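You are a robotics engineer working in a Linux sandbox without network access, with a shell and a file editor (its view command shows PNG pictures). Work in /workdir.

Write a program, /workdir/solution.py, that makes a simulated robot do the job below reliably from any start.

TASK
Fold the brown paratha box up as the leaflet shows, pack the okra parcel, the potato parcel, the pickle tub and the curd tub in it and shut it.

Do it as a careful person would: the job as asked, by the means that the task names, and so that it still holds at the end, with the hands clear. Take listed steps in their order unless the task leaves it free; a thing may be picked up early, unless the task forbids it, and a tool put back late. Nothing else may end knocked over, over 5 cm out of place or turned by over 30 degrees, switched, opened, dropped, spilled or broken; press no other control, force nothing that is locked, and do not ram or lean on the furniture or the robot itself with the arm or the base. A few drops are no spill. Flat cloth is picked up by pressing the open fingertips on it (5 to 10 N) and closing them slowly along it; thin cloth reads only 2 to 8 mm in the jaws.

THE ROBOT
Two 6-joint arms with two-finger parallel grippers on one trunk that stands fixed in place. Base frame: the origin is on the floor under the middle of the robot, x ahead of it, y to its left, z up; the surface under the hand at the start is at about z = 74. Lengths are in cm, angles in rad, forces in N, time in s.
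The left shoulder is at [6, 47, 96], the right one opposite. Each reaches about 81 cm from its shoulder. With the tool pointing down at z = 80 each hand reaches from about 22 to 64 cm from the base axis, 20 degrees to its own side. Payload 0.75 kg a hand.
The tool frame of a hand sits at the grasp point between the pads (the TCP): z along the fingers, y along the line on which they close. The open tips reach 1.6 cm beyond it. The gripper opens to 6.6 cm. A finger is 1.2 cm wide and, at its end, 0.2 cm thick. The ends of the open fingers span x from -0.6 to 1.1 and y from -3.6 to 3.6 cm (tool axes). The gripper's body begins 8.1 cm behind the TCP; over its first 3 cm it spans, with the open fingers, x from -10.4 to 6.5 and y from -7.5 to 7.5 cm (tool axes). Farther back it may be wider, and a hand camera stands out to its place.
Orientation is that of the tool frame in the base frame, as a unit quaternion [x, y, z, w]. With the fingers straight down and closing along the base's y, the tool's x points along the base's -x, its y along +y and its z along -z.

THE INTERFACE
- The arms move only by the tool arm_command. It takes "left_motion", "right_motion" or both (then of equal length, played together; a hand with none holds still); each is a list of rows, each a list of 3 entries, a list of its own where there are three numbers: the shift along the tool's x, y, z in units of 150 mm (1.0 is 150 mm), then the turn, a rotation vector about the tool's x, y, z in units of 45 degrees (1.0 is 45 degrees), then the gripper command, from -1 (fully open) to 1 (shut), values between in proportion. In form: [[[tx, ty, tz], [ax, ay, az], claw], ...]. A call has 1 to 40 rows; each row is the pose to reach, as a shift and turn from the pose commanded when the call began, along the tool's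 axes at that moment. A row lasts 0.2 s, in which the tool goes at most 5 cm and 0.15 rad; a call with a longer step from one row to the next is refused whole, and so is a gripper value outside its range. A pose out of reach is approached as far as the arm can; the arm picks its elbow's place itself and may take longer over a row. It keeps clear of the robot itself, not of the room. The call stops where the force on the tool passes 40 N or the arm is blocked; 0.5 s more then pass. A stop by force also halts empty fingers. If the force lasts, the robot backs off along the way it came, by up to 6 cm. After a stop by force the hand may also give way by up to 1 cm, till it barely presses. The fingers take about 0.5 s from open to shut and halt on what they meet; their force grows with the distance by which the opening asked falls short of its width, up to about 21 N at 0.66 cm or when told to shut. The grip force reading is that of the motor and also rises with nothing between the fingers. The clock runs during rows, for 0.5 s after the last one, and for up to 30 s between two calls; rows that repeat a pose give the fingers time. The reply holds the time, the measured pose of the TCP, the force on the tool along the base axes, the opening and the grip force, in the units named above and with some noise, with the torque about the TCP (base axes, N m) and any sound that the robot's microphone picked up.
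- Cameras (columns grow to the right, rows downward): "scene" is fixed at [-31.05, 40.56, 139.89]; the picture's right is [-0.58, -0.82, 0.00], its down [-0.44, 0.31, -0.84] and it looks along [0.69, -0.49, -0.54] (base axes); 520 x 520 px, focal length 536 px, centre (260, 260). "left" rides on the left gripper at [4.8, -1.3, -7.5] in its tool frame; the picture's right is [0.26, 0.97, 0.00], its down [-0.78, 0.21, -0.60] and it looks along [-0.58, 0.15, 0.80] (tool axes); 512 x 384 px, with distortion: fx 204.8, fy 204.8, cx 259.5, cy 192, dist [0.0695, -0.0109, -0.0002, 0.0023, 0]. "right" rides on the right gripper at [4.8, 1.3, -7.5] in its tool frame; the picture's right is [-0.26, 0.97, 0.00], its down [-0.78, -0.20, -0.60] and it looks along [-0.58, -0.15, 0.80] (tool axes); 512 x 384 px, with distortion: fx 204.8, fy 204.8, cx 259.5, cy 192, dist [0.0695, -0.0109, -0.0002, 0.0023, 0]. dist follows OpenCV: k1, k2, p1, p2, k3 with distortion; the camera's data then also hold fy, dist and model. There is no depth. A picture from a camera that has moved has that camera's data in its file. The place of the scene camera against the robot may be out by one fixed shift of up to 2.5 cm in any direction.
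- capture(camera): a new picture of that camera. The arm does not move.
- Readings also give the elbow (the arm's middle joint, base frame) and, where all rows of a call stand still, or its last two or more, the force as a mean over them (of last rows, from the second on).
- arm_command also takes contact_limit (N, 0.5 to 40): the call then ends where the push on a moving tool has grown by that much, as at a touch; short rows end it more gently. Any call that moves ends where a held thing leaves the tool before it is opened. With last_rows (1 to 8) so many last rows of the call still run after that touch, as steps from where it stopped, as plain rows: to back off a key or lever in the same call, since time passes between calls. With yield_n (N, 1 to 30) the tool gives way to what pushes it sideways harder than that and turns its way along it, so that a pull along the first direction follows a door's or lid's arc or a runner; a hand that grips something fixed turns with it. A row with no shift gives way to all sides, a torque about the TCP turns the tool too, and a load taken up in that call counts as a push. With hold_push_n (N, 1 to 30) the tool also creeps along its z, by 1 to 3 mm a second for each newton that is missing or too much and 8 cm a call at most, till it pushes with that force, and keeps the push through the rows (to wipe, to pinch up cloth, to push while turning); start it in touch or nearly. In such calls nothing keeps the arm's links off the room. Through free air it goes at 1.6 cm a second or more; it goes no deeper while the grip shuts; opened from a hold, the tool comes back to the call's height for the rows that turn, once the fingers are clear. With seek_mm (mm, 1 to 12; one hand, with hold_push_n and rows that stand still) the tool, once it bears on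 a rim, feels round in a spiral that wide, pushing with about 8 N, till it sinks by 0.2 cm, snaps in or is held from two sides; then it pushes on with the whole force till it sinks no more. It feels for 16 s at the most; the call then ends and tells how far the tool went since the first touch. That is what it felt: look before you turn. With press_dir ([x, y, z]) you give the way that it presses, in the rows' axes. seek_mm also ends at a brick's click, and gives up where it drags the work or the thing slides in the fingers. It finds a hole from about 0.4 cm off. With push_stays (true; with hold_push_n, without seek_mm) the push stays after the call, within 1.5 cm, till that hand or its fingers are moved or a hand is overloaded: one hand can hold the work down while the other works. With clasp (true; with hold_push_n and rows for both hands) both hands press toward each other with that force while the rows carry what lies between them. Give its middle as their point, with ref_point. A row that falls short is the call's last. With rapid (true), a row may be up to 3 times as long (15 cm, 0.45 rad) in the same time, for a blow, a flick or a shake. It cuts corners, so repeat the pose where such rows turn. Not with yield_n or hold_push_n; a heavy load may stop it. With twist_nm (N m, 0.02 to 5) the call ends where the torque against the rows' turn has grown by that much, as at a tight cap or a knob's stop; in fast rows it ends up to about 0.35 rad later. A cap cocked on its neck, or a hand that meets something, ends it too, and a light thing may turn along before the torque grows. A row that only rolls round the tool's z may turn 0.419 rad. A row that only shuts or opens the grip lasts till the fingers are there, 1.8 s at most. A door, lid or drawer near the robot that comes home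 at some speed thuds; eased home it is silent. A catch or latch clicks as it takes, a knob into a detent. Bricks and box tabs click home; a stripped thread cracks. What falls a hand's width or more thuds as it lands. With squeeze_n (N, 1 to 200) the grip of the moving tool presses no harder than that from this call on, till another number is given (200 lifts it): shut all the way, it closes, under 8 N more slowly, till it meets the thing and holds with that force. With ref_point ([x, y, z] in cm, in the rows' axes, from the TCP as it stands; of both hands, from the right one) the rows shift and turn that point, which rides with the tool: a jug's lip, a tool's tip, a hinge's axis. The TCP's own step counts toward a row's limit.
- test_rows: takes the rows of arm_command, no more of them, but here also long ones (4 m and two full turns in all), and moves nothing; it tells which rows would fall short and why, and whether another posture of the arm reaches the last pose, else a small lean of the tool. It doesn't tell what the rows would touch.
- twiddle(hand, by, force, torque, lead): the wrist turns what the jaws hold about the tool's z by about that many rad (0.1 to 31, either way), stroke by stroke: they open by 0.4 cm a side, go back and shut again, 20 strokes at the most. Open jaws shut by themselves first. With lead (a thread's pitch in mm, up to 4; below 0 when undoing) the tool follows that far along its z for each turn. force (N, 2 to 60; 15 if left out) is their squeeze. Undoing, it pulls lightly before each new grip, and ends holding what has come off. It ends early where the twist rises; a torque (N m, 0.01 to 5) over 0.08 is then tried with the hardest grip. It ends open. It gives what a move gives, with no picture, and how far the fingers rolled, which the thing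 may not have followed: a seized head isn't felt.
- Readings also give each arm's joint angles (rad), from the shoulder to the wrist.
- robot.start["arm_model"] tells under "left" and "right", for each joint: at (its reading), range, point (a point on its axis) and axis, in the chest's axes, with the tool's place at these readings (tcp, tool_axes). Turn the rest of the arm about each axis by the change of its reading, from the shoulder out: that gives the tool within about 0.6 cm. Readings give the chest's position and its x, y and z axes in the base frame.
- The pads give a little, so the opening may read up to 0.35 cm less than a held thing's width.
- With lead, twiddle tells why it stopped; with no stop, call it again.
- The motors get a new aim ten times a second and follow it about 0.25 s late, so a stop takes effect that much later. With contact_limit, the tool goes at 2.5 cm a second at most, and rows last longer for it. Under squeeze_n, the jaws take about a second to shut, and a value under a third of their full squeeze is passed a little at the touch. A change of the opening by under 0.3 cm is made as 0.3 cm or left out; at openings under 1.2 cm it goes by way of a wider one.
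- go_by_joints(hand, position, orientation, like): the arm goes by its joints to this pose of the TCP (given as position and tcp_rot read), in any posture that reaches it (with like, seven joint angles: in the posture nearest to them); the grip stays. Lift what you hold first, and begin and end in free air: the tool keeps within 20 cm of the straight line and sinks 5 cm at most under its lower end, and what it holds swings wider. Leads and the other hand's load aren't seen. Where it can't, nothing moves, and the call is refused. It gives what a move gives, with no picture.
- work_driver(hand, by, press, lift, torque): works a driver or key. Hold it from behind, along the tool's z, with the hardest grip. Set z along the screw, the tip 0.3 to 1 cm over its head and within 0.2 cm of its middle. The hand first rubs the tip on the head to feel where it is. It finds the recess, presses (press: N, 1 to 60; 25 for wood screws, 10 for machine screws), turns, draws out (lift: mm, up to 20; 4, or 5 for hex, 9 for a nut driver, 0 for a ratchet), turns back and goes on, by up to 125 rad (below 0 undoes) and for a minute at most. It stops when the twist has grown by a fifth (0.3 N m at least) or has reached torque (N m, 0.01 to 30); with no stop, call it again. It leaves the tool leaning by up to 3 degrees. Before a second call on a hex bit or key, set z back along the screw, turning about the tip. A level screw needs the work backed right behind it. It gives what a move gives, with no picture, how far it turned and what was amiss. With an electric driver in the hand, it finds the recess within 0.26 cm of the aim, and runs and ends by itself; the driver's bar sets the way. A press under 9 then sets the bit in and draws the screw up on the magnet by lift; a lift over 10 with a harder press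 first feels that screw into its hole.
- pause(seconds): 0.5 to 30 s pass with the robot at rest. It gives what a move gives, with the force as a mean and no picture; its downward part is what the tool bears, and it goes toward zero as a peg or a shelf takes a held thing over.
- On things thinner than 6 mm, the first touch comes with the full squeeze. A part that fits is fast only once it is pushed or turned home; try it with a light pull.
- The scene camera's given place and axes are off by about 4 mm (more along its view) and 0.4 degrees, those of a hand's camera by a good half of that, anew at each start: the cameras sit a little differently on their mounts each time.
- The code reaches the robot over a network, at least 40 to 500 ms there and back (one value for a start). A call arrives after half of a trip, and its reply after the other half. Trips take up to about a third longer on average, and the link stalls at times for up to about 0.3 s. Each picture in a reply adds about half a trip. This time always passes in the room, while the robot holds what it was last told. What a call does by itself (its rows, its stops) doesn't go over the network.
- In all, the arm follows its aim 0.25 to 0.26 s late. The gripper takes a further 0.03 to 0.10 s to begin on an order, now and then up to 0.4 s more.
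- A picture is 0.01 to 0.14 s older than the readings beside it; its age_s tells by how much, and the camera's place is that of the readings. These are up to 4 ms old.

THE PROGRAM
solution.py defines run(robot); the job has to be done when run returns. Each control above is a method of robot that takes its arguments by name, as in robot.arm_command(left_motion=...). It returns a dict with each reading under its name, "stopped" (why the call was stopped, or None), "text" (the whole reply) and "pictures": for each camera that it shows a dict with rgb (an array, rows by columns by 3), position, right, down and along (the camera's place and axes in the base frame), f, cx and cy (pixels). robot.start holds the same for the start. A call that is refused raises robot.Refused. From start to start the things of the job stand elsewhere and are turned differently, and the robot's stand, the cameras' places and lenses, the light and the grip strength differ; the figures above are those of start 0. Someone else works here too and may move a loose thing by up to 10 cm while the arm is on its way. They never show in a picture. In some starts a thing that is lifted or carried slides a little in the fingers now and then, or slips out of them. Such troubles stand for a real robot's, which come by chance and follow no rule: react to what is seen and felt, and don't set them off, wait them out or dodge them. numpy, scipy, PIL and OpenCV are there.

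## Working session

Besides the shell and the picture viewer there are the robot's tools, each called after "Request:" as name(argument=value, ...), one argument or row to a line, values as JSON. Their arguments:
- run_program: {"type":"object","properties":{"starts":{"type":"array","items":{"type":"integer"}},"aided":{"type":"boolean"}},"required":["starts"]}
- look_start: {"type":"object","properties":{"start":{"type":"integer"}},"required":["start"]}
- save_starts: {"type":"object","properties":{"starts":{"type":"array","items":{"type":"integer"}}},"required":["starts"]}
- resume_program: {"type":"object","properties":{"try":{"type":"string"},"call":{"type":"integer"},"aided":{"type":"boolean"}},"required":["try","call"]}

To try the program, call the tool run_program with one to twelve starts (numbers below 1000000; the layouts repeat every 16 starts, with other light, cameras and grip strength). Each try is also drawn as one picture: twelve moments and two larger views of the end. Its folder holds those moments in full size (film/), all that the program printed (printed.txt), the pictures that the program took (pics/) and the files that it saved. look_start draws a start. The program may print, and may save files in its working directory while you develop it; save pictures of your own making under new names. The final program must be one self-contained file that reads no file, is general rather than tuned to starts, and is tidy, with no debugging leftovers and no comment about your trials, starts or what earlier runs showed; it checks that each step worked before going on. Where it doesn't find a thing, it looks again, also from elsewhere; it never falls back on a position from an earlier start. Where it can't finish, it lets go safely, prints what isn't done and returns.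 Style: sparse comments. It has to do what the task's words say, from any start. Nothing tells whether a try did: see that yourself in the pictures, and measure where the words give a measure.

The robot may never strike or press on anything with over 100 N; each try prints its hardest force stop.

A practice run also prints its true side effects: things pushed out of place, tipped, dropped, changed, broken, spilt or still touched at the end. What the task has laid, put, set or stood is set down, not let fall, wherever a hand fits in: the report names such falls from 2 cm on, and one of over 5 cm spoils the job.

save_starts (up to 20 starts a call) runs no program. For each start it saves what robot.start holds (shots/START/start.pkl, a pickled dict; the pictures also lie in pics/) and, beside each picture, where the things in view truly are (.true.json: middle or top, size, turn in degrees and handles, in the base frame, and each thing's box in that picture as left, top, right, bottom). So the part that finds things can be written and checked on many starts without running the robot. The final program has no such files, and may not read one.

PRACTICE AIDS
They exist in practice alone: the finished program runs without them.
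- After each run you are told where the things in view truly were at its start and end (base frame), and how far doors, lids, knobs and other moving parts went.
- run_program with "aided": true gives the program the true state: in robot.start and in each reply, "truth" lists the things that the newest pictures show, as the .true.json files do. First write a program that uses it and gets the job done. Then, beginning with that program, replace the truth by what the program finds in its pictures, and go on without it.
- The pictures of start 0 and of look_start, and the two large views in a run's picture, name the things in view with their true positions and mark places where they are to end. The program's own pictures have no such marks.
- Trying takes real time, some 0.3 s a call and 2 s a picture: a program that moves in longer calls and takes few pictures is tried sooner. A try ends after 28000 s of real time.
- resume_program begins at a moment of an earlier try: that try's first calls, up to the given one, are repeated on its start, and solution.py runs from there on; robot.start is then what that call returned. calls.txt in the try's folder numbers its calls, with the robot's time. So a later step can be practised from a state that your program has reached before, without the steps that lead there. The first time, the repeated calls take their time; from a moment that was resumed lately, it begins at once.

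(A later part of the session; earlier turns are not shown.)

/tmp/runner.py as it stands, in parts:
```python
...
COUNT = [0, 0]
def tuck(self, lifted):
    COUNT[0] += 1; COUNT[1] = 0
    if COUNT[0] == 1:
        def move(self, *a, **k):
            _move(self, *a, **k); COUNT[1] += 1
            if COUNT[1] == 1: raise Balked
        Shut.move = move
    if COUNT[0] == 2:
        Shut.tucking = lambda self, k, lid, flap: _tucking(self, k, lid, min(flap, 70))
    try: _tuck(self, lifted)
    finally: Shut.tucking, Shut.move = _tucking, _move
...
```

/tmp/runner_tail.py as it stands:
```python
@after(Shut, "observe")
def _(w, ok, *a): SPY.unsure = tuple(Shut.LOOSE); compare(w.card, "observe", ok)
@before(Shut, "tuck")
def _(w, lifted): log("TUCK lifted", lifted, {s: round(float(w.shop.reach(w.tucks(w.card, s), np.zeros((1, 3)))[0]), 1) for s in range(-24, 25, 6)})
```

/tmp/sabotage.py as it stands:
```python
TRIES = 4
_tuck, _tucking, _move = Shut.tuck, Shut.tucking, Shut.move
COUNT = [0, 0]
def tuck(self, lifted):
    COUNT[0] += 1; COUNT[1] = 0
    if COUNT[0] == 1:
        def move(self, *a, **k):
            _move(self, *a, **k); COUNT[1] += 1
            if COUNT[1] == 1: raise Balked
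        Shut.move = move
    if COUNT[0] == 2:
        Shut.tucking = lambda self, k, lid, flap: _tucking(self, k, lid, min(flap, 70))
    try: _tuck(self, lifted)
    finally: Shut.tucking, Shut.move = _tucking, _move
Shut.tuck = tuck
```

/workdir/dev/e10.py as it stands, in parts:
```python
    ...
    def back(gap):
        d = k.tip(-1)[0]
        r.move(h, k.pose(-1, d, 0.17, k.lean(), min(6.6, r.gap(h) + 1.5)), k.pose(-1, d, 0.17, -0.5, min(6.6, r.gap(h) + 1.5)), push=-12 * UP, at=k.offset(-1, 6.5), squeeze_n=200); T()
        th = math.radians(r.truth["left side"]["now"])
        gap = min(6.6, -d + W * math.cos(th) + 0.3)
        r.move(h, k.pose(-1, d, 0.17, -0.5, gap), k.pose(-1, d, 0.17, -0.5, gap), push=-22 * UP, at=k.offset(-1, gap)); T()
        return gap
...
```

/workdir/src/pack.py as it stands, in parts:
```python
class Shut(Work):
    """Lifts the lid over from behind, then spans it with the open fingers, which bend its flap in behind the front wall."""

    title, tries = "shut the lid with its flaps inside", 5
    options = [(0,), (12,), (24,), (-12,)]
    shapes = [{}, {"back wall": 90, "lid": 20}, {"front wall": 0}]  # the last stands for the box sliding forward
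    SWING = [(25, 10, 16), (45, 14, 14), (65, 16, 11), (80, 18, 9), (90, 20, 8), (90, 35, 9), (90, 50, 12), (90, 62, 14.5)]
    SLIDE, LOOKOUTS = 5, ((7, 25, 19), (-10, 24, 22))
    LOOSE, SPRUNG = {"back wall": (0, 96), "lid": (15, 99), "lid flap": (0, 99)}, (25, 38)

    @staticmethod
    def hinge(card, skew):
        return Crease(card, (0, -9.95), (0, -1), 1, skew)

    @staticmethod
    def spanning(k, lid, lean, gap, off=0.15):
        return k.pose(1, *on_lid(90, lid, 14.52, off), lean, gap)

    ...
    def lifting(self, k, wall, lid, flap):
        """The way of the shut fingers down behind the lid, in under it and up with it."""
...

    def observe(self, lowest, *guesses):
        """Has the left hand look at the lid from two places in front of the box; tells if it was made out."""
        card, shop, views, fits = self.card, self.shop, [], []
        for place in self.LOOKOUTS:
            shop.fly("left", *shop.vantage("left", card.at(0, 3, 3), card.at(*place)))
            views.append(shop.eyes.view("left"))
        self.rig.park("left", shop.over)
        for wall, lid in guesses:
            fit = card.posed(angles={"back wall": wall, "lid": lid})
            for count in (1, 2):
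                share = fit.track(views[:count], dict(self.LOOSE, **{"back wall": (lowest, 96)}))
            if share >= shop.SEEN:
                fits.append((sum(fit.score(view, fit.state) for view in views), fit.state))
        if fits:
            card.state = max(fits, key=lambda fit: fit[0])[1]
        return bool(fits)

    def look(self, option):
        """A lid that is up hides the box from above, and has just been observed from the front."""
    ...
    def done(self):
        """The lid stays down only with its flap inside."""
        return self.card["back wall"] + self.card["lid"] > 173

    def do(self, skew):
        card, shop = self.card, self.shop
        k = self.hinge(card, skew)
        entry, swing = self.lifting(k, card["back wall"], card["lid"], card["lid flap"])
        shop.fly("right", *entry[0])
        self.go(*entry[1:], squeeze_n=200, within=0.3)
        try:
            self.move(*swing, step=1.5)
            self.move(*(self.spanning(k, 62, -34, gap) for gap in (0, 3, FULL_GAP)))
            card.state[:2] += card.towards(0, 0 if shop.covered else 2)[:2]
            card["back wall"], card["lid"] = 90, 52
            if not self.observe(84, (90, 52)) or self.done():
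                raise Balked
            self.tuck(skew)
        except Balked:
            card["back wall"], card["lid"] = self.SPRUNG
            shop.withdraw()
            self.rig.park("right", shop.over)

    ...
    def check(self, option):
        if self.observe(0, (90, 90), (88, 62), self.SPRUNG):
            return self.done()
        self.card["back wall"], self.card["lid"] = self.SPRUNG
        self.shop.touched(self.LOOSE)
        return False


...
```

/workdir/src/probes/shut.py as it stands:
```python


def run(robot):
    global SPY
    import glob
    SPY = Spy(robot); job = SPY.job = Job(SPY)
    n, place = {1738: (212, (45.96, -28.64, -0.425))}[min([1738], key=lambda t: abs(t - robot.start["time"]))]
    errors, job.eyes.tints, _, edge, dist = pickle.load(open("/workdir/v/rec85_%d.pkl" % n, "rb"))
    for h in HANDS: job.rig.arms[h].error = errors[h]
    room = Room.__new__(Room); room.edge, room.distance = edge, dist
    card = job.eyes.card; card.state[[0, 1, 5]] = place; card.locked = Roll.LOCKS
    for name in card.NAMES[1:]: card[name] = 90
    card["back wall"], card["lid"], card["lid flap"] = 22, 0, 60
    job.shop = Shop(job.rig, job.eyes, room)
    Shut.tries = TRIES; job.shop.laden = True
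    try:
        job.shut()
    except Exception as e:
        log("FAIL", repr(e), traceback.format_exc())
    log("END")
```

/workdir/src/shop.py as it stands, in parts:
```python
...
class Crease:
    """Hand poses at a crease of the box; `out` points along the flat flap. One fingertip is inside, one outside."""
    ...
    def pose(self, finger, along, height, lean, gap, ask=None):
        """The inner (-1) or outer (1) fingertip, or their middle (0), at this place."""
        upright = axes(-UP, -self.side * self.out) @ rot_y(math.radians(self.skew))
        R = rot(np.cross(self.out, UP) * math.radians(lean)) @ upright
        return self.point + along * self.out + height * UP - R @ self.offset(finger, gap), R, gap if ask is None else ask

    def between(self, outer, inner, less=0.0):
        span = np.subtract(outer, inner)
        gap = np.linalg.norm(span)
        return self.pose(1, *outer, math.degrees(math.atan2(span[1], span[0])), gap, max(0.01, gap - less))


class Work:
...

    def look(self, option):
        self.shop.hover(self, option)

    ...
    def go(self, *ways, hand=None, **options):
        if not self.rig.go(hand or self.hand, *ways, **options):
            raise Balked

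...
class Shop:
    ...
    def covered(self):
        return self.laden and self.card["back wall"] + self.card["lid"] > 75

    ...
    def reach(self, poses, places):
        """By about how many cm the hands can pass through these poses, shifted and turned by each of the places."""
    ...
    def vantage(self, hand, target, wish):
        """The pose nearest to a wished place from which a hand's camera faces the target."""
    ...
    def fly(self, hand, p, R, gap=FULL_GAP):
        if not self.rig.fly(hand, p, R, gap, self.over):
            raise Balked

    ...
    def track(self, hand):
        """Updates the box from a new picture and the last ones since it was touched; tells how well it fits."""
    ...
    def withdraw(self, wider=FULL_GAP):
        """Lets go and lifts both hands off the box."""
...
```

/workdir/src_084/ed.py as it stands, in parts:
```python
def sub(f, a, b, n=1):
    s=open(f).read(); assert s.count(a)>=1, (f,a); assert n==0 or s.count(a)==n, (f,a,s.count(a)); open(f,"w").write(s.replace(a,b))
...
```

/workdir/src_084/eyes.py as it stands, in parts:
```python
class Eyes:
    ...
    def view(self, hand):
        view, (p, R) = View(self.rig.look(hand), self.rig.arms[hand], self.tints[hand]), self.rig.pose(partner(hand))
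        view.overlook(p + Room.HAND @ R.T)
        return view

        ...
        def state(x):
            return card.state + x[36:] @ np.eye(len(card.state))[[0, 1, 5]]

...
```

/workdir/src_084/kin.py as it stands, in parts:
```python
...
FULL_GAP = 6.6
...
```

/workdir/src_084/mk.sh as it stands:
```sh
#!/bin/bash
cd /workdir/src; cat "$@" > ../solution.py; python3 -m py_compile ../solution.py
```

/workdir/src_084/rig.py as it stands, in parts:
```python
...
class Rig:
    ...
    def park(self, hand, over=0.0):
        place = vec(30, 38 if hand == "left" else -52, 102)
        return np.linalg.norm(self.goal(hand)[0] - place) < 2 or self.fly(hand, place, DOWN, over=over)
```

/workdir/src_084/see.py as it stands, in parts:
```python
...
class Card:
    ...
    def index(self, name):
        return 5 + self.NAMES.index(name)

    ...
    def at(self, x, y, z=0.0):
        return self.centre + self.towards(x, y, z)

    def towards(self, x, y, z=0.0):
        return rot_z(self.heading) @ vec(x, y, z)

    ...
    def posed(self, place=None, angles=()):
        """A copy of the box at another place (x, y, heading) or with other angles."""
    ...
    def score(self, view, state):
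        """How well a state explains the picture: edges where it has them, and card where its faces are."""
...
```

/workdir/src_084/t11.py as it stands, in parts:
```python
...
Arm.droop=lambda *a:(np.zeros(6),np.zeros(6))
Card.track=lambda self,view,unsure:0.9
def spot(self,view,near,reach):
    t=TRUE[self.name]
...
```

```bash
cd /workdir/src; PYTHONPATH=.:$PYTHONPATH python3 - <<'EOF'
from ed import *
between("pack.py", "    def observe(self, lowest", "    def look(self, option)", '''    def observe(self, lowest, *guesses):
        """Has the left hand look at the lid from two places in front of the box; tells if it was made out.
        A guess is a slide of the box and the angles of its back wall and lid."""
        card, shop, views, fits = self.card, self.shop, [], []
        for place in self.LOOKOUTS:
            shop.fly("left", *shop.vantage("left", card.at(0, 3, 3), card.at(*place)))
            views.append(shop.eyes.view("left"))
        self.rig.park("left", shop.over)
        for slide, wall, lid in guesses:
            fit = card.posed(card.place + card.towards(0, slide), {"back wall": wall, "lid": lid})
            shares = [fit.track(views[:count], dict(self.LOOSE, **{"back wall": (lowest, 96)})) for count in (1, 2)]
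            if shares[-1] > 0.68:
                fits.append((sum(fit.score(view, fit.state) for view in views), fit.state))
        if fits:
            card.state = max(fits, key=lambda fit: fit[0])[1]
        return bool(fits)

''')
between("pack.py", "    def do(self, skew):\n        card, shop = self.card", "    def tuck(self, lifted)", '''    def bar(self):
        """Stands the left fingertips before the front wall, if the hand gets there; gives its way back."""
        k = Crease(self.card, (0, 9.95), (0, 1), -1)
        ways = [k.pose(0, 0.8 + away, 2.5 + away, -45, 0) for away in (9, 0)]
        if self.shop.reach([("left", p, R) for p, R, _ in ways], np.zeros((1, 3))) < 0:
            return []
        self.shop.fly("left", *ways[0])
        self.go(ways[1], hand="left")
        return ways[:1]

    def do(self, skew):
        card, shop = self.card, self.shop
        k = self.hinge(card, skew)
        entry, swing = self.lifting(k, card["back wall"], card["lid"], card["lid flap"])
        unbar = self.bar() if card["lid"] > 25 and card["back wall"] < 80 else []  # a bent lid would push the box away
        shop.fly("right", *entry[0])
        self.go(*entry[1:], squeeze_n=200, within=0.3)
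        try:
            self.move(*swing, step=1.5)
            self.move(*(self.spanning(k, 62, -34, gap) for gap in (0, 3, FULL_GAP)))
            self.move(*unbar, hand="left")
            card.state[:2] += card.towards(0, 2)[:2]
            card["back wall"], card["lid"] = 90, 52
            if not self.observe(84, *((slide, 90, 52) for slide in (-1, 3, 7))) or self.done():
                raise Balked
            self.tuck(skew)
        except Balked:
            card["back wall"], card["lid"] = self.SPRUNG
            shop.withdraw()
            self.rig.park("right", shop.over)

''')
sub("pack.py", "self.observe(0, (90, 90), (88, 62), self.SPRUNG)", "self.observe(0, (0, 90, 90), (0, 88, 62), (0, *self.SPRUNG), (5, *self.SPRUNG))")
sub("pack.py", '"lid flap": (0, 99)}, (25, 38)', '"lid flap": (0, 99)}, (35, 38)')
sub("shop.py", '+ self.card["lid"] > 75', '+ self.card["lid"] > 78')
sub("t11.py", "Card.track=lambda self,view,unsure:0.9", "Card.track=lambda self,view,unsure:0.9\nCard.score=lambda self,view,state:state[self.index('lid')]-abs(state[1]+23)/1e3")
EOF
(cat /tmp/runner_tail.py probes/shut.py /tmp/sabotage.py) > /tmp/runner.py; ./mk.sh kin.py rig.py see.py eyes.py room.py shop.py works.py items.py pack.py job.py dbg.py /tmp/runner.py; (python3 t11.py 0,1,2,3,4,5,6,7,8,9,10,11,12,13,14,15 > /tmp/smoke_new.txt 2>&1 &)
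```

```text
(no output)
```

Request:
resume_program(
  try="085_start212",
  call=902,
  aided=true,
)

```text
start 212: the program ran to its end; ended at 2029 s after 103 calls; force stops 0; side effects: none; picture: runs/092_start212/film.png
truly, at the start (base frame, cm): brown paratha box middle [43.6, -25.6, 74.1], turned 175.0 degrees; okra parcel middle [63.8, 14.5, 75.6], turned 148.0 degrees; brown paratha box inside top [43.6, -25.7, 74.2], turned 175.0 degrees; potato parcel middle [58.0, 18.1, 75.6], turned 150.0 degrees; pickle tub middle [57.5, 3.9, 75.8], turned 149.0 degrees; curd tub middle [51.4, 7.7, 75.8], turned 149.0 degrees; brown paratha box right side middle [31.4, -24.5, 74.1], turned to 0.0 degrees (shut 90.0, open 0.0); brown paratha box right front ear middle [32.6, -11.9, 74.1], turned to -0.0 degrees (shut 90.0, open 0.0); brown paratha box front wall middle [44.7, -13.1, 74.1], turned to -0.0 degrees (shut 90.0, open 0.0); brown paratha box wall top middle [45.0, -10.2, 74.1], turned to -0.0 degrees (shut 90.0, open 0.0); brown paratha box inner wall middle [45.2, -7.5, 74.1], turned to -0.0 degrees (shut 90.0, open 0.0); brown paratha box right back ear middle [30.4, -36.9, 74.1], turned to 0.0 degrees (shut 90.0, open 0.0); brown paratha box left side middle [55.8, -26.7, 74.1], turned to 0.0 degrees (shut 90.0, open 0.0); brown paratha box back wall middle [42.5, -38.1, 74.1], turned to -0.0 degrees (shut 90.0, open 0.0); brown paratha box left front ear middle [56.9, -14.1, 74.1], turned to -0.0 degrees (shut 90.0, open 0.0); brown paratha box left back ear middle [54.6, -39.1, 74.1], turned to 0.0 degrees (shut 90.0, open 0.0)
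truly, at the end (base frame, cm): brown paratha box middle [40.9, -20.6, 74.1], turned -175.0 degrees; okra parcel middle [41.6, -26.2, 75.4], turned -86.0 degrees; brown paratha box inside top [40.9, -20.7, 74.2], turned -175.0 degrees; potato parcel middle [41.1, -20.3, 75.4], turned 95.0 degrees; pickle tub middle [44.2, -14.7, 75.6], turned 33.0 degrees; curd tub middle [36.8, -15.2, 75.6], turned 126.0 degrees; brown paratha box lid flap middle [40.1, -11.7, 88.2], turned to 24.9 degrees (shut 90.0, open 0.0); brown paratha box lid middle [41.1, -22.4, 83.7], turned to 67.3 degrees (shut 90.0, open 0.0); brown paratha box wall top middle [40.1, -10.9, 79.3], turned to 84.3 degrees (shut 90.0, open 0.0); brown paratha box left lid wing middle [49.9, -20.3, 82.0], turned to 97.8 degrees (shut 90.0, open 0.0); brown paratha box right lid wing middle [32.0, -21.9, 82.0], turned to 96.7 degrees (shut 90.0, open 0.0); brown paratha box front wall middle [40.0, -10.6, 76.7], turned to 89.5 degrees (shut 90.0, open 0.0); brown paratha box left side middle [50.5, -19.7, 76.7], turned to 89.7 degrees (shut 90.0, open 0.0); brown paratha box right side middle [31.3, -21.4, 76.7], turned to 89.5 degrees (shut 90.0, open 0.0); brown paratha box back wall middle [41.8, -30.7, 76.7], turned to 85.3 degrees (shut 90.0, open 0.0); brown paratha box left back ear middle [48.6, -29.7, 76.7], turned to 89.4 degrees (shut 90.0, open 0.0)
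truly, parts that move: brown paratha box right side turns from 90 (shut) to 0 (open) degrees: 0 at the start, 0 to 89.5 on the way, 89.5 at the end; brown paratha box right front ear turns from 90 (shut) to 0 (open) degrees: -0 at the start, -0 to 89.6 on the way, 89.6 at the end; brown paratha box front wall turns from 90 (shut) to 0 (open) degrees: -0 at the start, -0 to 89.6 on the way, 89.5 at the end; brown paratha box wall top turns from 90 (shut) to 0 (open) degrees: -0 at the start, -0 to 85.3 on the way, 84.3 at the end; brown paratha box inner wall turns from 90 (shut) to 0 (open) degrees: -0 at the start, -0 to 94.9 on the way, 94.9 at the end; brown paratha box right back ear turns from 90 (shut) to 0 (open) degrees: 0 at the start, 0 to 89.5 on the way, 89.3 at the end; brown paratha box left side turns from 90 (shut) to 0 (open) degrees: 0 at the start, 0 to 89.8 on the way, 89.7 at the end; brown paratha box back wall turns from 90 (shut) to 0 (open) degrees: -0 at the start, -0 to 90.5 on the way, 85.3 at the end
```

```bash
cd /workdir; d=$(ls -d runs/*_start212 | tail -1); cut -c1-250 $d/log.txt | sed 's/fw=90 //; s/iw=94 //; s/wt=85//; s/MOVED.*//; s/[lr]be=90 //g; s/[lr]s=[89][09]//g; s/\] \[[^]]*\] F/] F/' | tail -n +26 | grep -v "gap 6.5[0-9] 0.[01] .* l [0-9]* at" | grep -vE " l [0-9]+ at.*gap 6" | cut -c1-190; cat $d/printed.txt
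```

```text
26 t1805.0 r 5 at [ 39.21 -14.47  85.87] err [-0.13 -0.04 -0.07] F [-0.8 -0.5 -2.6] gap 6.57 0.5 | [40.2, -20.6, 74.1] 5  bw=86 llw=98  l=70 lf=90 rlw=97  
27 t1808.0 r 10 at [ 39.09 -12.85 103.92] err [-0.12  0.03 -0.13] F [-5.5 -7.6 -3.7] gap 6.57 0.0 | [40.2, -20.6, 74.1] 5  llw=98  l=40 lf=64 rbe=89 rlw=97  
28 t1811.8 r 14 at [ 29.97 -51.9  101.94] err [-0.03  0.1  -0.06] F [1.3 0.4 1.1] gap 6.57 0.1 | [40.2, -20.6, 74.1] 5  bw=44 lbe=89 llw=98 l=40 lf=64 rbe=89 rlw=97 
SEE 33 observe True [ 39.55 -20.98] 4 err [-0.65 -0.38] -0.6 bw=39/44 l=44/40 lf=64/64 llw=91/98 rlw=91/97
PLAN 33 shut the lid with its flaps inside here (0,) slack 2.0 room 7.6
34 t1841.5 l 17 at [38.19 -0.21 86.45] err [-0.18 -0.04 -0.15] F [-1.1  1.4  1.5] gap 0.0 2.8 | [40.2, -20.6, 74.1] 5  llw=98  l=40 lf=64 rlw=97  
35 t1843.2 l 4 at [38.72 -9.07 77.54] err [-0.33  0.07 -0.06] F [-3.8  3.5  2.2] gap 0.0 3.0 | [40.2, -20.6, 74.1] 5  bw=44 lbe=89  lf=64 rbe=89 rlw=97  
36 t1844.3 l 1 at [39.12 -9.12 77.49] err [ 0.06  0.02 -0.11] F [-3.4  3.6  2.3] gap 0.0 2.8 | [40.2, -20.6, 74.1] 5  bw=44 lbe=89  lf=64 rbe=89 rlw=97  
37 t1847.9 r 13 at [ 41.39 -42.28  91.06] err [-0.19  0.07  0.07] F [ 0.4 -0.4  0.9] gap 0.0 16.7 | [40.2, -20.6, 74.1] 5  bw=44 llw=98  l=40 lf=64 rlw=97  
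38 t1849.4 r 3 at [ 41.2  -40.07  86.96] err [-0.22  0.09 -0.06] F [ 4.3 -1.3 -1.7] gap 0.0 16.3 | [40.2, -20.6, 74.1] 5  bw=44 llw=98  l=40 lf=64 rlw=97  
39 t1853.7 r 16 at [ 39.67 -19.07  87.49] err [-0.14 -0.03 -0.12] F [-3.8 -2.5  0.4] gap 0.0 17.0 | [40.9, -19.6, 74.1] 5  bw=89 llw=98  l=61 lf=63 rlw=97   
40 t1855.2 r 3 at [ 39.44 -16.32  89.18] err [-0.15 -0.02 -0.28] F [-0.9 -0.6 -2.6] gap 6.48 0.1 | [40.9, -19.6, 74.1] 5  bw=86 llw=98  l=64 lf=63 rlw=97  
41 t1857.1 l 4 at [38.57 -0.11 86.27] err [ 0.2   0.06 -0.33] F [ 3.3 -3.9 -3.4] gap 0.0 3.2 | [40.9, -19.6, 74.1] 5  bw=86 llw=98  l=64 lf=63 rlw=97  
SEE 46 observe True [ 40.33 -20.  ] 4 err [-0.57 -0.4 ] -0.9 wt=90/85 bw=88/86 l=62/64 lf=66/63 llw=92/98 rlw=91/97
TUCK lifted 0 {-24: 2.0, -18: 2.0, -12: 2.0, -6: 2.0, 0: 2.0, 6: 2.0, 12: 2.0, 18: 2.0, 24: 1.4}
47 t1877.3 r 10 at [ 40.09 -12.9   85.66] err [-0.13  0.03 -0.08] F [-4.2 -3.3  0.7] gap 6.48 0.1 | [40.9, -19.6, 74.1] 5  bw=89 llw=98  l=70 lf=64 rlw=97  
48 t1879.0 r 4 at [ 40.12 -12.82  85.61] err [-0.09 -0.02  0.09] F [-4.  -3.7  0.5] gap 6.48 0.1 | [40.9, -19.6, 74.1] 5  bw=88 llw=98  l=71 lf=66 rlw=97  
49 t1882.4 r 12 at [ 40.03 -11.97  82.45] err [-0.12  0.02  0.  ] F [-4.8 -5.1 -0.3] gap 6.48 0.3 | [40.9, -19.6, 74.1] 5  bw=88 llw=98  l=80 lf=68 rlw=97  
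50 t1883.7 r 2 at [ 40.04 -12.    82.09] err [-0.11 -0.06 -0.04] F [-4.  -5.8  0.5] gap 6.48 0.0 | [40.9, -19.6, 74.1] 5  bw=88 llw=98  l=82 lf=69 rlw=97  
51 t1887.0 r 12 at [ 40.28 -13.89  81.25] err [-0.01  0.02  0.17] F [-4.5 -3.5  3.1] gap 2.98 0.0 | [40.9, -19.6, 74.1] 5  bw=90 llw=98  l=87 lf=38 rlw=97  
52 t1888.3 r 2 at [ 40.28 -14.02  80.85] err [-0.01 -0.1  -0.23] F [-0.8 -1.8  8.3] gap 3.01 0.3 | [40.9, -19.6, 74.1] 5  bw=89 llw=98  l=90 lf=4 rlw=97  
53 t1889.7 r 2 at [ 40.21 -14.06  82.63] err [-0.08 -0.14 -0.3 ] F [ 0.3  0.  -2.9] gap 2.98 0.0 | [40.9, -19.6, 74.1] 5  bw=88 llw=98  l=86 lf=27 rlw=97  
54 t1891.4 r 4 at [ 40.24 -14.05  94.64] err [-0.05 -0.14 -0.29] F [ 0.7  0.2 -3.2] gap 2.98 0.0 | [40.9, -19.6, 74.1] 5  bw=85 llw=98  l=64 lf=27 rlw=97  
SEE 59 observe True [ 40.35 -19.98] 4 err [-0.55 -0.38] -0.9 wt=90/85 bw=85/85 l=65/64 lf=29/27 llw=92/98 rlw=92/97
PLAN 59 shut the lid with its flaps inside here (-12,) slack 2.0 room 6.4
60 t1911.8 r 12 at [ 41.18 -25.    91.17] err [-0.09  0.03  0.07] F [ 0.6 -0.2  1.4] gap 0.0 19.0 | [40.9, -19.6, 74.1] 5  bw=85 lbe=89 llw=98  l=64 lf=27 rbe=89 rlw=97  
61 t1913.1 r 2 at [ 40.89 -22.79  89.12] err [-0.22  0.04  0.  ] F [-3.4 -1.   1.5] gap 0.0 18.9 | [40.9, -19.6, 74.1] 5  bw=85 lbe=89 llw=98  l=64 lf=27 rbe=89 rlw=97  
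62 t1915.0 r 5 at [ 40.61 -18.13  87.77] err [-0.16 -0.02  0.03] F [-3.  -1.7  1.4] gap 0.0 18.9 | [40.9, -19.6, 74.1] 5  bw=85 llw=98  l=66 lf=27 rlw=97  
63 t1916.6 r 3 at [ 40.37 -15.33  89.44] err [-0.2   0.04 -0.15] F [-1.1  0.5 -3.5] gap 6.48 0.0 | [40.9, -19.6, 74.1] 5  bw=85 llw=98  l=67 lf=28 rlw=97  
SEE 68 observe True [ 40.32 -20.03] 4 err [-0.58 -0.43] -0.9 wt=90/85 bw=87/85 l=64/66 lf=30/28 llw=92/98
TUCK lifted -12 {-24: 2.0, -18: 2.0, -12: 2.0, -6: 2.0, 0: 2.0, 6: 2.0, 12: 1.9, 18: 0.5, 24: -1.2}
69 t1936.0 r 9 at [ 40.19 -12.85  85.85] err [-0.19  0.09 -0.05] F [-3.8 -3.8  0.7] gap 6.48 0.5 | [40.9, -19.6, 74.1] 5  bw=86 llw=98  l=77 lf=36 rlw=97  
70 t1938.5 r 8 at [ 40.34 -13.69  85.16] err [-0.09  0.   -0.05] F [-3.3 -4.9  0.2] gap 4.34 0.0 | [40.9, -20.0, 74.1] 5  bw=87 llw=98  l=82 lf=41 rlw=97   
71 t1941.9 r 12 at [ 40.28 -12.94  82.37] err [-0.09 -0.01  0.08] F [-4.  -5.4  2.9] gap 4.31 0.1 | [40.9, -20.0, 74.1] 5  bw=89 iw=95 llw=98  l=90 lf=28 rlw=97  
72 t1943.2 r 2 at [ 40.56 -12.78  82.2 ] err [ 0.22 -0.33  0.23] F [3.5 3.7 3.3] gap 5.24 0.1 | [40.9, -19.9, 74.1] 5  bw=90 iw=95 llw=98  l=89 lf=8 rlw=97  wt=84
73 t1947.1 r 14 at [ 40.36 -13.96  81.34] err [-0.09 -0.02  0.1 ] F [-4.7 -4.3  2.7] gap 3.04 0.1 | [40.9, -20.3, 74.1] 5  bw=89 iw=95 llw=98  l=90 lf=27 rlw=97  wt=84 
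74 t1948.5 r 2 at [ 40.37 -14.06  80.96] err [-0.08 -0.12 -0.27] F [-0.8 -1.4  6.4] gap 3.07 0.1 | [40.9, -20.3, 74.1] 5  bw=88 iw=95 llw=98  l=92 lf=2 rlw=97  wt=84
75 t1949.8 r 2 at [ 40.38 -14.03  82.9 ] err [-0.06 -0.09 -0.19] F [ 0.6  0.1 -3.1] gap 3.04 0.1 | [40.9, -20.3, 74.1] 5  bw=87 iw=95 llw=98  l=86 lf=25 rlw=97  wt=84
76 t1951.6 r 4 at [ 40.52 -13.96  94.96] err [ 0.07 -0.02 -0.12] F [ 0.6  0.5 -2.3] gap 3.04 0.1 | [40.9, -20.3, 74.1] 5  bw=85 iw=95 llw=98  l=67 lf=25 rlw=97  wt=84
SEE 81 observe True [ 40.38 -20.74] 4 err [-0.52 -0.44] -0.9 wt=90/84 bw=87/85 l=66/67 lf=27/25 llw=92/98
PLAN 81 shut the lid with its flaps inside here (12,) slack 2.0 room 7.0
82 t1976.2 r 12 at [ 40.72 -25.14  90.91] err [-0.19 -0.07 -0.08] F [1.1 0.3 0.9] gap 0.0 19.0 | [40.9, -20.3, 74.1] 5  bw=85 lbe=89 llw=98  l=67 lf=25 rbe=89 rlw=97  wt=84
83 t1977.5 r 2 at [ 40.47 -22.85  88.53] err [-0.28  0.02 -0.02] F [-3.8 -1.3  1.7] gap 0.0 18.4 | [40.9, -20.3, 74.1] 5  bw=85 lbe=89 llw=98  l=67 lf=25 rbe=89 rlw=97  wt=84
84 t1979.5 r 5 at [ 40.27 -18.79  87.58] err [-0.19  0.   -0.01] F [-4.5 -2.2  1.2] gap 0.0 18.7 | [40.9, -20.3, 74.1] 5  bw=85 iw=95 llw=98  l=67 lf=25 rlw=97  wt=84
85 t1981.0 r 3 at [ 40.11 -16.16  89.24] err [-0.16 -0.1  -0.21] F [-0.4 -0.5 -2.9] gap 6.48 0.1 | [40.9, -20.3, 74.1] 5  bw=85 iw=95 llw=98  l=68 lf=25 rlw=97  wt=84
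SEE 90 observe True [ 40.33 -20.75] 4 err [-0.57 -0.45] -0.9 wt=90/84 bw=89/85 l=64/68 lf=29/25 llw=92/98
TUCK lifted 12 {-24: 2.0, -18: 2.0, -12: 2.0, -6: 2.0, 0: 2.0, 6: 2.0, 12: 2.0, 18: 1.1, 24: -0.7}
91 t2002.0 r 9 at [ 39.86 -13.68  85.74] err [-0.19  0.    0.  ] F [-4.3 -4.9  0. ] gap 6.48 0.0 | [40.9, -20.3, 74.1] 5  bw=87 iw=95 llw=98  l=77 lf=32 rlw=97  wt=84
92 t2004.6 r 8 at [ 40.02 -14.56  85.07] err [-0.09 -0.06  0.02] F [-6.  -6.   0.9] gap 4.37 0.0 | [40.9, -20.6, 74.1] 5  bw=87 iw=95 llw=98  l=82 lf=36 rlw=97  wt=84 
93 t2007.7 r 10 at [ 39.98 -13.82  82.22] err [-0.07 -0.06  0.07] F [-4.3 -5.9  2.3] gap 4.37 0.0 | [40.9, -20.6, 74.1] 5  bw=88 iw=95 llw=98  l=90 lf=25 rlw=97  wt=84
94 t2009.2 r 2 at [ 40.21 -13.61  82.06] err [ 0.19 -0.33  0.25] F [5.6 5.9 4.3] gap 5.27 0.0 | [40.9, -20.6, 74.1] 5  bw=90 iw=95 llw=98  l=89 lf=6 rlw=97  wt=84
95 t2012.9 r 14 at [ 40.05 -14.76  81.17] err [-0.07 -0.08  0.11] F [-5.3 -3.8  2.5] gap 3.01 0.0 | [40.9, -20.6, 74.1] 5  bw=89 iw=95 llw=98  l=89 lf=26 rlw=97  wt=84
96 t2014.2 r 2 at [ 40.06 -14.81  80.88] err [-0.07 -0.14 -0.19] F [1.1 0.7 5.9] gap 3.01 0.1 | [40.9, -20.6, 74.1] 5  bw=88 iw=95 llw=98  l=91 lf=6 rlw=97  wt=84
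97 t2015.5 r 2 at [ 39.97 -14.89  82.62] err [-0.15 -0.21 -0.3 ] F [ 0.4  1.4 -3. ] gap 3.01 0.1 | [40.9, -20.6, 74.1] 5  bw=88 iw=95 llw=98  l=86 lf=25 rlw=97  wt=84
98 t2017.3 r 4 at [ 40.07 -14.8   94.68] err [-0.05 -0.12 -0.24] F [ 0.  -0.4 -2.3] gap 3.01 0.0 | [40.9, -20.6, 74.1] 5  bw=85 iw=95 llw=98  l=67 lf=25 rlw=97  wt=84
SEE 103 observe True [ 40.35 -21.01] 4 err [-0.55 -0.41] -0.7 wt=90/84 bw=85/85 l=68/67 lf=26/25 llw=92/98
FAIL Trouble('could not shut the lid with its flaps inside') Traceback (most recent call last):
  File "solution.py", line 2349, in run
    job.shut()
    ~~~~~~~~^^
  File "solution.py", line 2168, in shut
    self.shop.carry_out(Shut(self.shop))
    ~~~~~~~~~~~~~~~~~~~^^^^^^^^^^^^^^^^^
  File "solution.py", line 1198, in carry_out
    raise Trouble("could not " + work.title)
sol.Trouble: could not shut the lid with its flaps inside

END
```

```bash
cd /workdir; cat /tmp/smoke_new.txt | grep -v "route" | cut -c1-170 | grep -E "pack the|inside|LIMIT|Error|Trace|Trouble|^[0-9]"; grep -o "shut [0-9/]*" /tmp/smoke_new.txt | tr '\n' ' '; cd src; cat pack.py | sed -n 1,140p
```

```text
0 [ 30.36 -18.79 -36.29]
    pack the box (-12,) slack 1.4 room 4.5 -> [ 35. -26.  20.] (0, 0, 1) 1.0s
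1 [ 32.27 -30.     5.96]
    pack the box (-12,) slack 0.5 room -2.0 -> [ 35. -26.  20.] (0, 0, 1) 1.0s
2 [ 35.1  -36.95   3.1 ]
    pack the box (-12,) slack -1.1 room -3.0 -> [ 35. -26.  20.] (0, 0, 1) 1.0s
3 [ 36.25 -30.09  12.96]
    pack the box (0,) slack 1.5 room -2.9 -> [ 33. -28.  24.] (0, 0, 1) 0.9s
4 [ 42.93 -26.03  -5.75]
    pack the box (-12,) slack -3.4 room 0.8 -> [ 35. -26.  20.] (0, 0, 1) 1.5s
5 [ 49.74 -27.38   9.23]
    pack the box (-12,) slack -1.4 room -0.7 -> [ 35. -26.  20.] (0, 0, 1) 1.2s
6 [ 38.21 -13.09  -7.53]
    pack the box (-12,) slack 1.3 room 4.5 -> [ 35. -24.  16.] (0, 0, 1) 1.0s
7 [ 33.47 -26.11 -24.95]
    pack the box (-12,) slack -0.6 room -1.2 -> [ 35. -26.  20.] (0, 0, 1) 1.1s
8 [ 42.38 -11.55 -15.53]
    pack the box (-12,) slack -3.0 room 3.3 -> [ 35. -26.  20.] (0, 0, 1) 1.6s
9 [ 26.98 -28.64 -14.  ]
    pack the box (-12,) slack -0.8 room -1.3 -> [ 35. -26.  20.] (0, 0, 1) 0.9s
10 [ 33.74 -27.69 -28.02]
    pack the box (-12,) slack 1.2 room 4.4 -> [ 35. -24.  16.] (0, 0, 1) 0.9s
11 [ 41.83 -17.56   0.99]
    pack the box (12,) slack -4.2 room 7.2 -> [ 35. -26.  20.] (0, -5, 1) 1.5s
12 [ 28.11  -9.99 -16.13]
    pack the box (-12,) slack 1.6 room 4.5 -> [ 35. -26.  20.] (0, 0, 1) 1.1s
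13 [ 39.91 -15.19  10.06]
    pack the box (-12,) slack -3.0 room 1.8 -> [ 35. -26.  20.] (0, 0, 1) 1.4s
14 [ 33.02 -23.42   7.45]
    pack the box (-12,) slack -0.7 room 4.0 -> [ 35. -26.  20.] (0, 0, 1) 1.3s
15 [ 34.76 -20.26   4.77]
    pack the box (-12,) slack 1.2 room 4.1 -> [ 35. -26.  20.] (0, 0, 1) 1.1s
shut 20/204/5 shut 20/208/5 shut 20/202/5 shut 20/223/5 shut 20/204/5 shut 20/203/5 shut 20/196/5 shut 20/208/5 shut 20/204/5 shut 20/208/5 shut 20/198/5 shut 20/203/5 shut 20/203/5 shut 20/207/5 shut 20/206/5 shut 20/203/5 

class Shut(Work):
    """Lifts the lid over from behind, then spans it with the open fingers, which bend its flap in behind the front wall."""

    title, tries = "shut the lid with its flaps inside", 5
    options = [(0,), (12,), (24,), (-12,)]
    shapes = [{}, {"back wall": 90, "lid": 20}, {"front wall": 0}]  # the last stands for the box sliding forward
    SWING = [(25, 10, 16), (45, 14, 14), (65, 16, 11), (80, 18, 9), (90, 20, 8), (90, 35, 9), (90, 50, 12), (90, 62, 14.5)]
    SLIDE, LOOKOUTS = 5, ((7, 25, 19), (-10, 24, 22))
    LOOSE, SPRUNG = {"back wall": (0, 96), "lid": (15, 99), "lid flap": (0, 99)}, (35, 38)

    @staticmethod
    def hinge(card, skew):
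        return Crease(card, (0, -9.95), (0, -1), 1, skew)

    @staticmethod
    def spanning(k, lid, lean, gap, off=0.15):
        return k.pose(1, *on_lid(90, lid, 14.52, off), lean, gap)

    def tucking(self, k, lid, flap):
        along, down = vec(4.8, 0.2) + 3.2 * polar(flap)
        return self.spanning(k, lid, math.degrees(math.atan2(down, along)) + lid - 90, math.hypot(along, down))

    def lifting(self, k, wall, lid, flap):
        """The way of the shut fingers down behind the lid, in under it and up with it."""
        swing = [station for station in self.SWING if sum(station[:2]) > min(wall + lid + 5, 135)]
        under, end = on_lid(wall, lid, swing[0][2], 3), on_lid(wall, lid, 19.22)
        if wall + lid < 30:
            under = vec(21, np.clip(end[1] - 1.2, 0.5, 1.5))
        behind = max(under[0], end[0], end[0] + 4.5 * polar(wall + lid + flap)[0]) + 2.2
        entry = [k.pose(0, *place, -50, 0) for place in ((behind, max(16, under[1])), (behind, max(2.5, under[1])), under)]
        return entry, [k.pose(1, *on_lid(w, l, d, 0.15), -50 + 0.6 * max(0, w + l - 125), 0) for w, l, d in swing]

    def tucks(self, card, skew):
        k = self.hinge(card, skew)
        return [("right", p, R) for p, R, _ in (self.spanning(k, 70, 5, FULL_GAP), self.tucking(k, 80, 120), self.spanning(k, 90, 0, 3))]

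    def poses(self, card, skew):
        slid = card if self.shop.covered else card.posed(card.place + card.towards(0, self.SLIDE))
        lid = (card["back wall"], card["lid"]) if self.shop.covered else (18, 0)
        entry, swing = self.lifting(self.hinge(card, skew), *lid, 60)
        look = Crease(card, (-5, -4), (0, -1), 1).pose(0, 0, 18, 0, 0)
        ways = [look] + entry + swing[::2] + [self.spanning(self.hinge(slid, skew), 62, -34, FULL_GAP)]
        return [("right", p, R) for p, R, _ in ways] + self.tucks(slid, skew)

    def observe(self, lowest, *guesses):
        """Has the left hand look at the lid from two places in front of the box; tells if it was made out.
        A guess is a slide of the box and the angles of its back wall and lid."""
        card, shop, views, fits = self.card, self.shop, [], []
        for place in self.LOOKOUTS:
            shop.fly("left", *shop.vantage("left", card.at(0, 3, 3), card.at(*place)))
            views.append(shop.eyes.view("left"))
        self.rig.park("left", shop.over)
        for slide, wall, lid in guesses:
            fit = card.posed(card.place + card.towards(0, slide), {"back wall": wall, "lid": lid})
            shares = [fit.track(views[:count], dict(self.LOOSE, **{"back wall": (lowest, 96)})) for count in (1, 2)]
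            if shares[-1] > 0.68:
                fits.append((sum(fit.score(view, fit.state) for view in views), fit.state))
        if fits:
            card.state = max(fits, key=lambda fit: fit[0])[1]
        return bool(fits)

    def look(self, option):
        """A lid that is up hides the box from above, and has just been observed from the front."""
        if not self.shop.covered:
            super().look(option)

    def done(self):
        """The lid stays down only with its flap inside."""
        return self.card["back wall"] + self.card["lid"] > 173

    def bar(self):
        """Stands the left fingertips before the front wall, if the hand gets there; gives its way back."""
        k = Crease(self.card, (0, 9.95), (0, 1), -1)
        ways = [k.pose(0, 0.8 + away, 2.5 + away, -45, 0) for away in (9, 0)]
        if self.shop.reach([("left", p, R) for p, R, _ in ways], np.zeros((1, 3))) < 0:
            return []
        self.shop.fly("left", *ways[0])
        self.go(ways[1], hand="left")
        return ways[:1]

    def do(self, skew):
        card, shop = self.card, self.shop
        k = self.hinge(card, skew)
        entry, swing = self.lifting(k, card["back wall"], card["lid"], card["lid flap"])
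        unbar = self.bar() if card["lid"] > 25 and card["back wall"] < 80 else []  # a bent lid would push the box away
        shop.fly("right", *entry[0])
        self.go(*entry[1:], squeeze_n=200, within=0.3)
        try:
            self.move(*swing, step=1.5)
            self.move(*(self.spanning(k, 62, -34, gap) for gap in (0, 3, FULL_GAP)))
            self.move(*unbar, hand="left")
            card.state[:2] += card.towards(0, 2)[:2]
            card["back wall"], card["lid"] = 90, 52
            if not self.observe(84, *((slide, 90, 52) for slide in (-1, 3, 7))) or self.done():
                raise Balked
            self.tuck(skew)
        except Balked:
            card["back wall"], card["lid"] = self.SPRUNG
            shop.withdraw()
            self.rig.park("right", shop.over)

    def tuck(self, lifted):
        """The box slides as the lid is lifted, so the hand's sideways lean is chosen anew."""
        reach = {skew: self.shop.reach(self.tucks(self.card, skew), np.zeros((1, 3)))[0] for skew in range(-24, 25, 6)}
        skew = max(reach, key=lambda skew: min(reach[skew], 0.8) - abs(skew - lifted) / 40)
        stations = zip(np.linspace(lifted, skew, 3), (62, 66, 70), (-34, -10, 5))
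        self.go(*(self.spanning(self.hinge(self.card, way), lid, lean, FULL_GAP) for way, lid, lean in stations), step=0.8)
        k = self.hinge(self.card, skew)
        for stations in (((70, 75), (70, 90), (70, 105), (70, 120)), ((75, 120), (80, 120)), ((81, 100),)):
            self.move(*(self.tucking(k, *station) for station in stations), step=0.3)
            if self.rig.pose("right")[0][2] > self.tucking(k, *stations[-1])[0][2] + 1:
                raise Balked
        self.move(*(self.spanning(k, *station) for station in ((82, 12, 5.6), (82, -8, 5.6), (85, -5, 3), (90, 0, 3))), step=0.6)
        self.move(*[self.spanning(k, 90, 0, 3)] * 2, push=-8 * UP)
        self.card["lid"], self.card["lid flap"] = 90, 86
        self.move(self.spanning(k, 90, 0, 3, 2), step=1)
        self.move(self.spanning(k, 90, 0, 3, 14))

    def check(self, option):
        if self.observe(0, (0, 90, 90), (0, 88, 62), (0, *self.SPRUNG), (5, *self.SPRUNG)):
            return self.done()
        self.card["back wall"], self.card["lid"] = self.SPRUNG
        self.shop.touched(self.LOOSE)
        return False


Carry = collections.namedtuple("Carry", "item hand grasp source target")


class Pack(Shut):
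    """Carries the things into the box; what one hand cannot bring there is first set down between the hands."""

    title = "pack the box"
    GRASPS = list(itertools.product((0, 12, 24, -12), (0, 5, -5)))
    HAULS = list(itertools.product((0, 12, -12), (10, 13, 16, 19, 22, -10, -13, -16, -19, -22)))
    SPOTS = np.mgrid[24:53:2.0, -22:23:2.0].reshape(2, -1).T
    SEARCH = [(45, 14), (42, -6), (42, 32), (58, 8), (36, -26), (30, 10)]
```

```bash
cd /workdir/src; ./mk.sh kin.py rig.py see.py eyes.py room.py shop.py works.py items.py pack.py job.py main.py; cp ../solution.py ../final_093.py; rm -rf ../src_093; mkdir ../src_093; cp kin.py rig.py see.py eyes.py room.py shop.py works.py items.py pack.py job.py main.py ../src_093/; diff ../final_084.py ../solution.py | grep -c '^[<>]'; python3 -m pyflakes ../solution.py 2>&1 | head; grep -nE "open\(|pickle\.|truth|SPY|log\(" ../solution.py | head
```

```text
113
python3.13: No module named pyflakes
637:        logs = np.log(cv2.GaussianBlur(self.rgb.astype(np.float32), (0, 0), 0.8) + 4)
```

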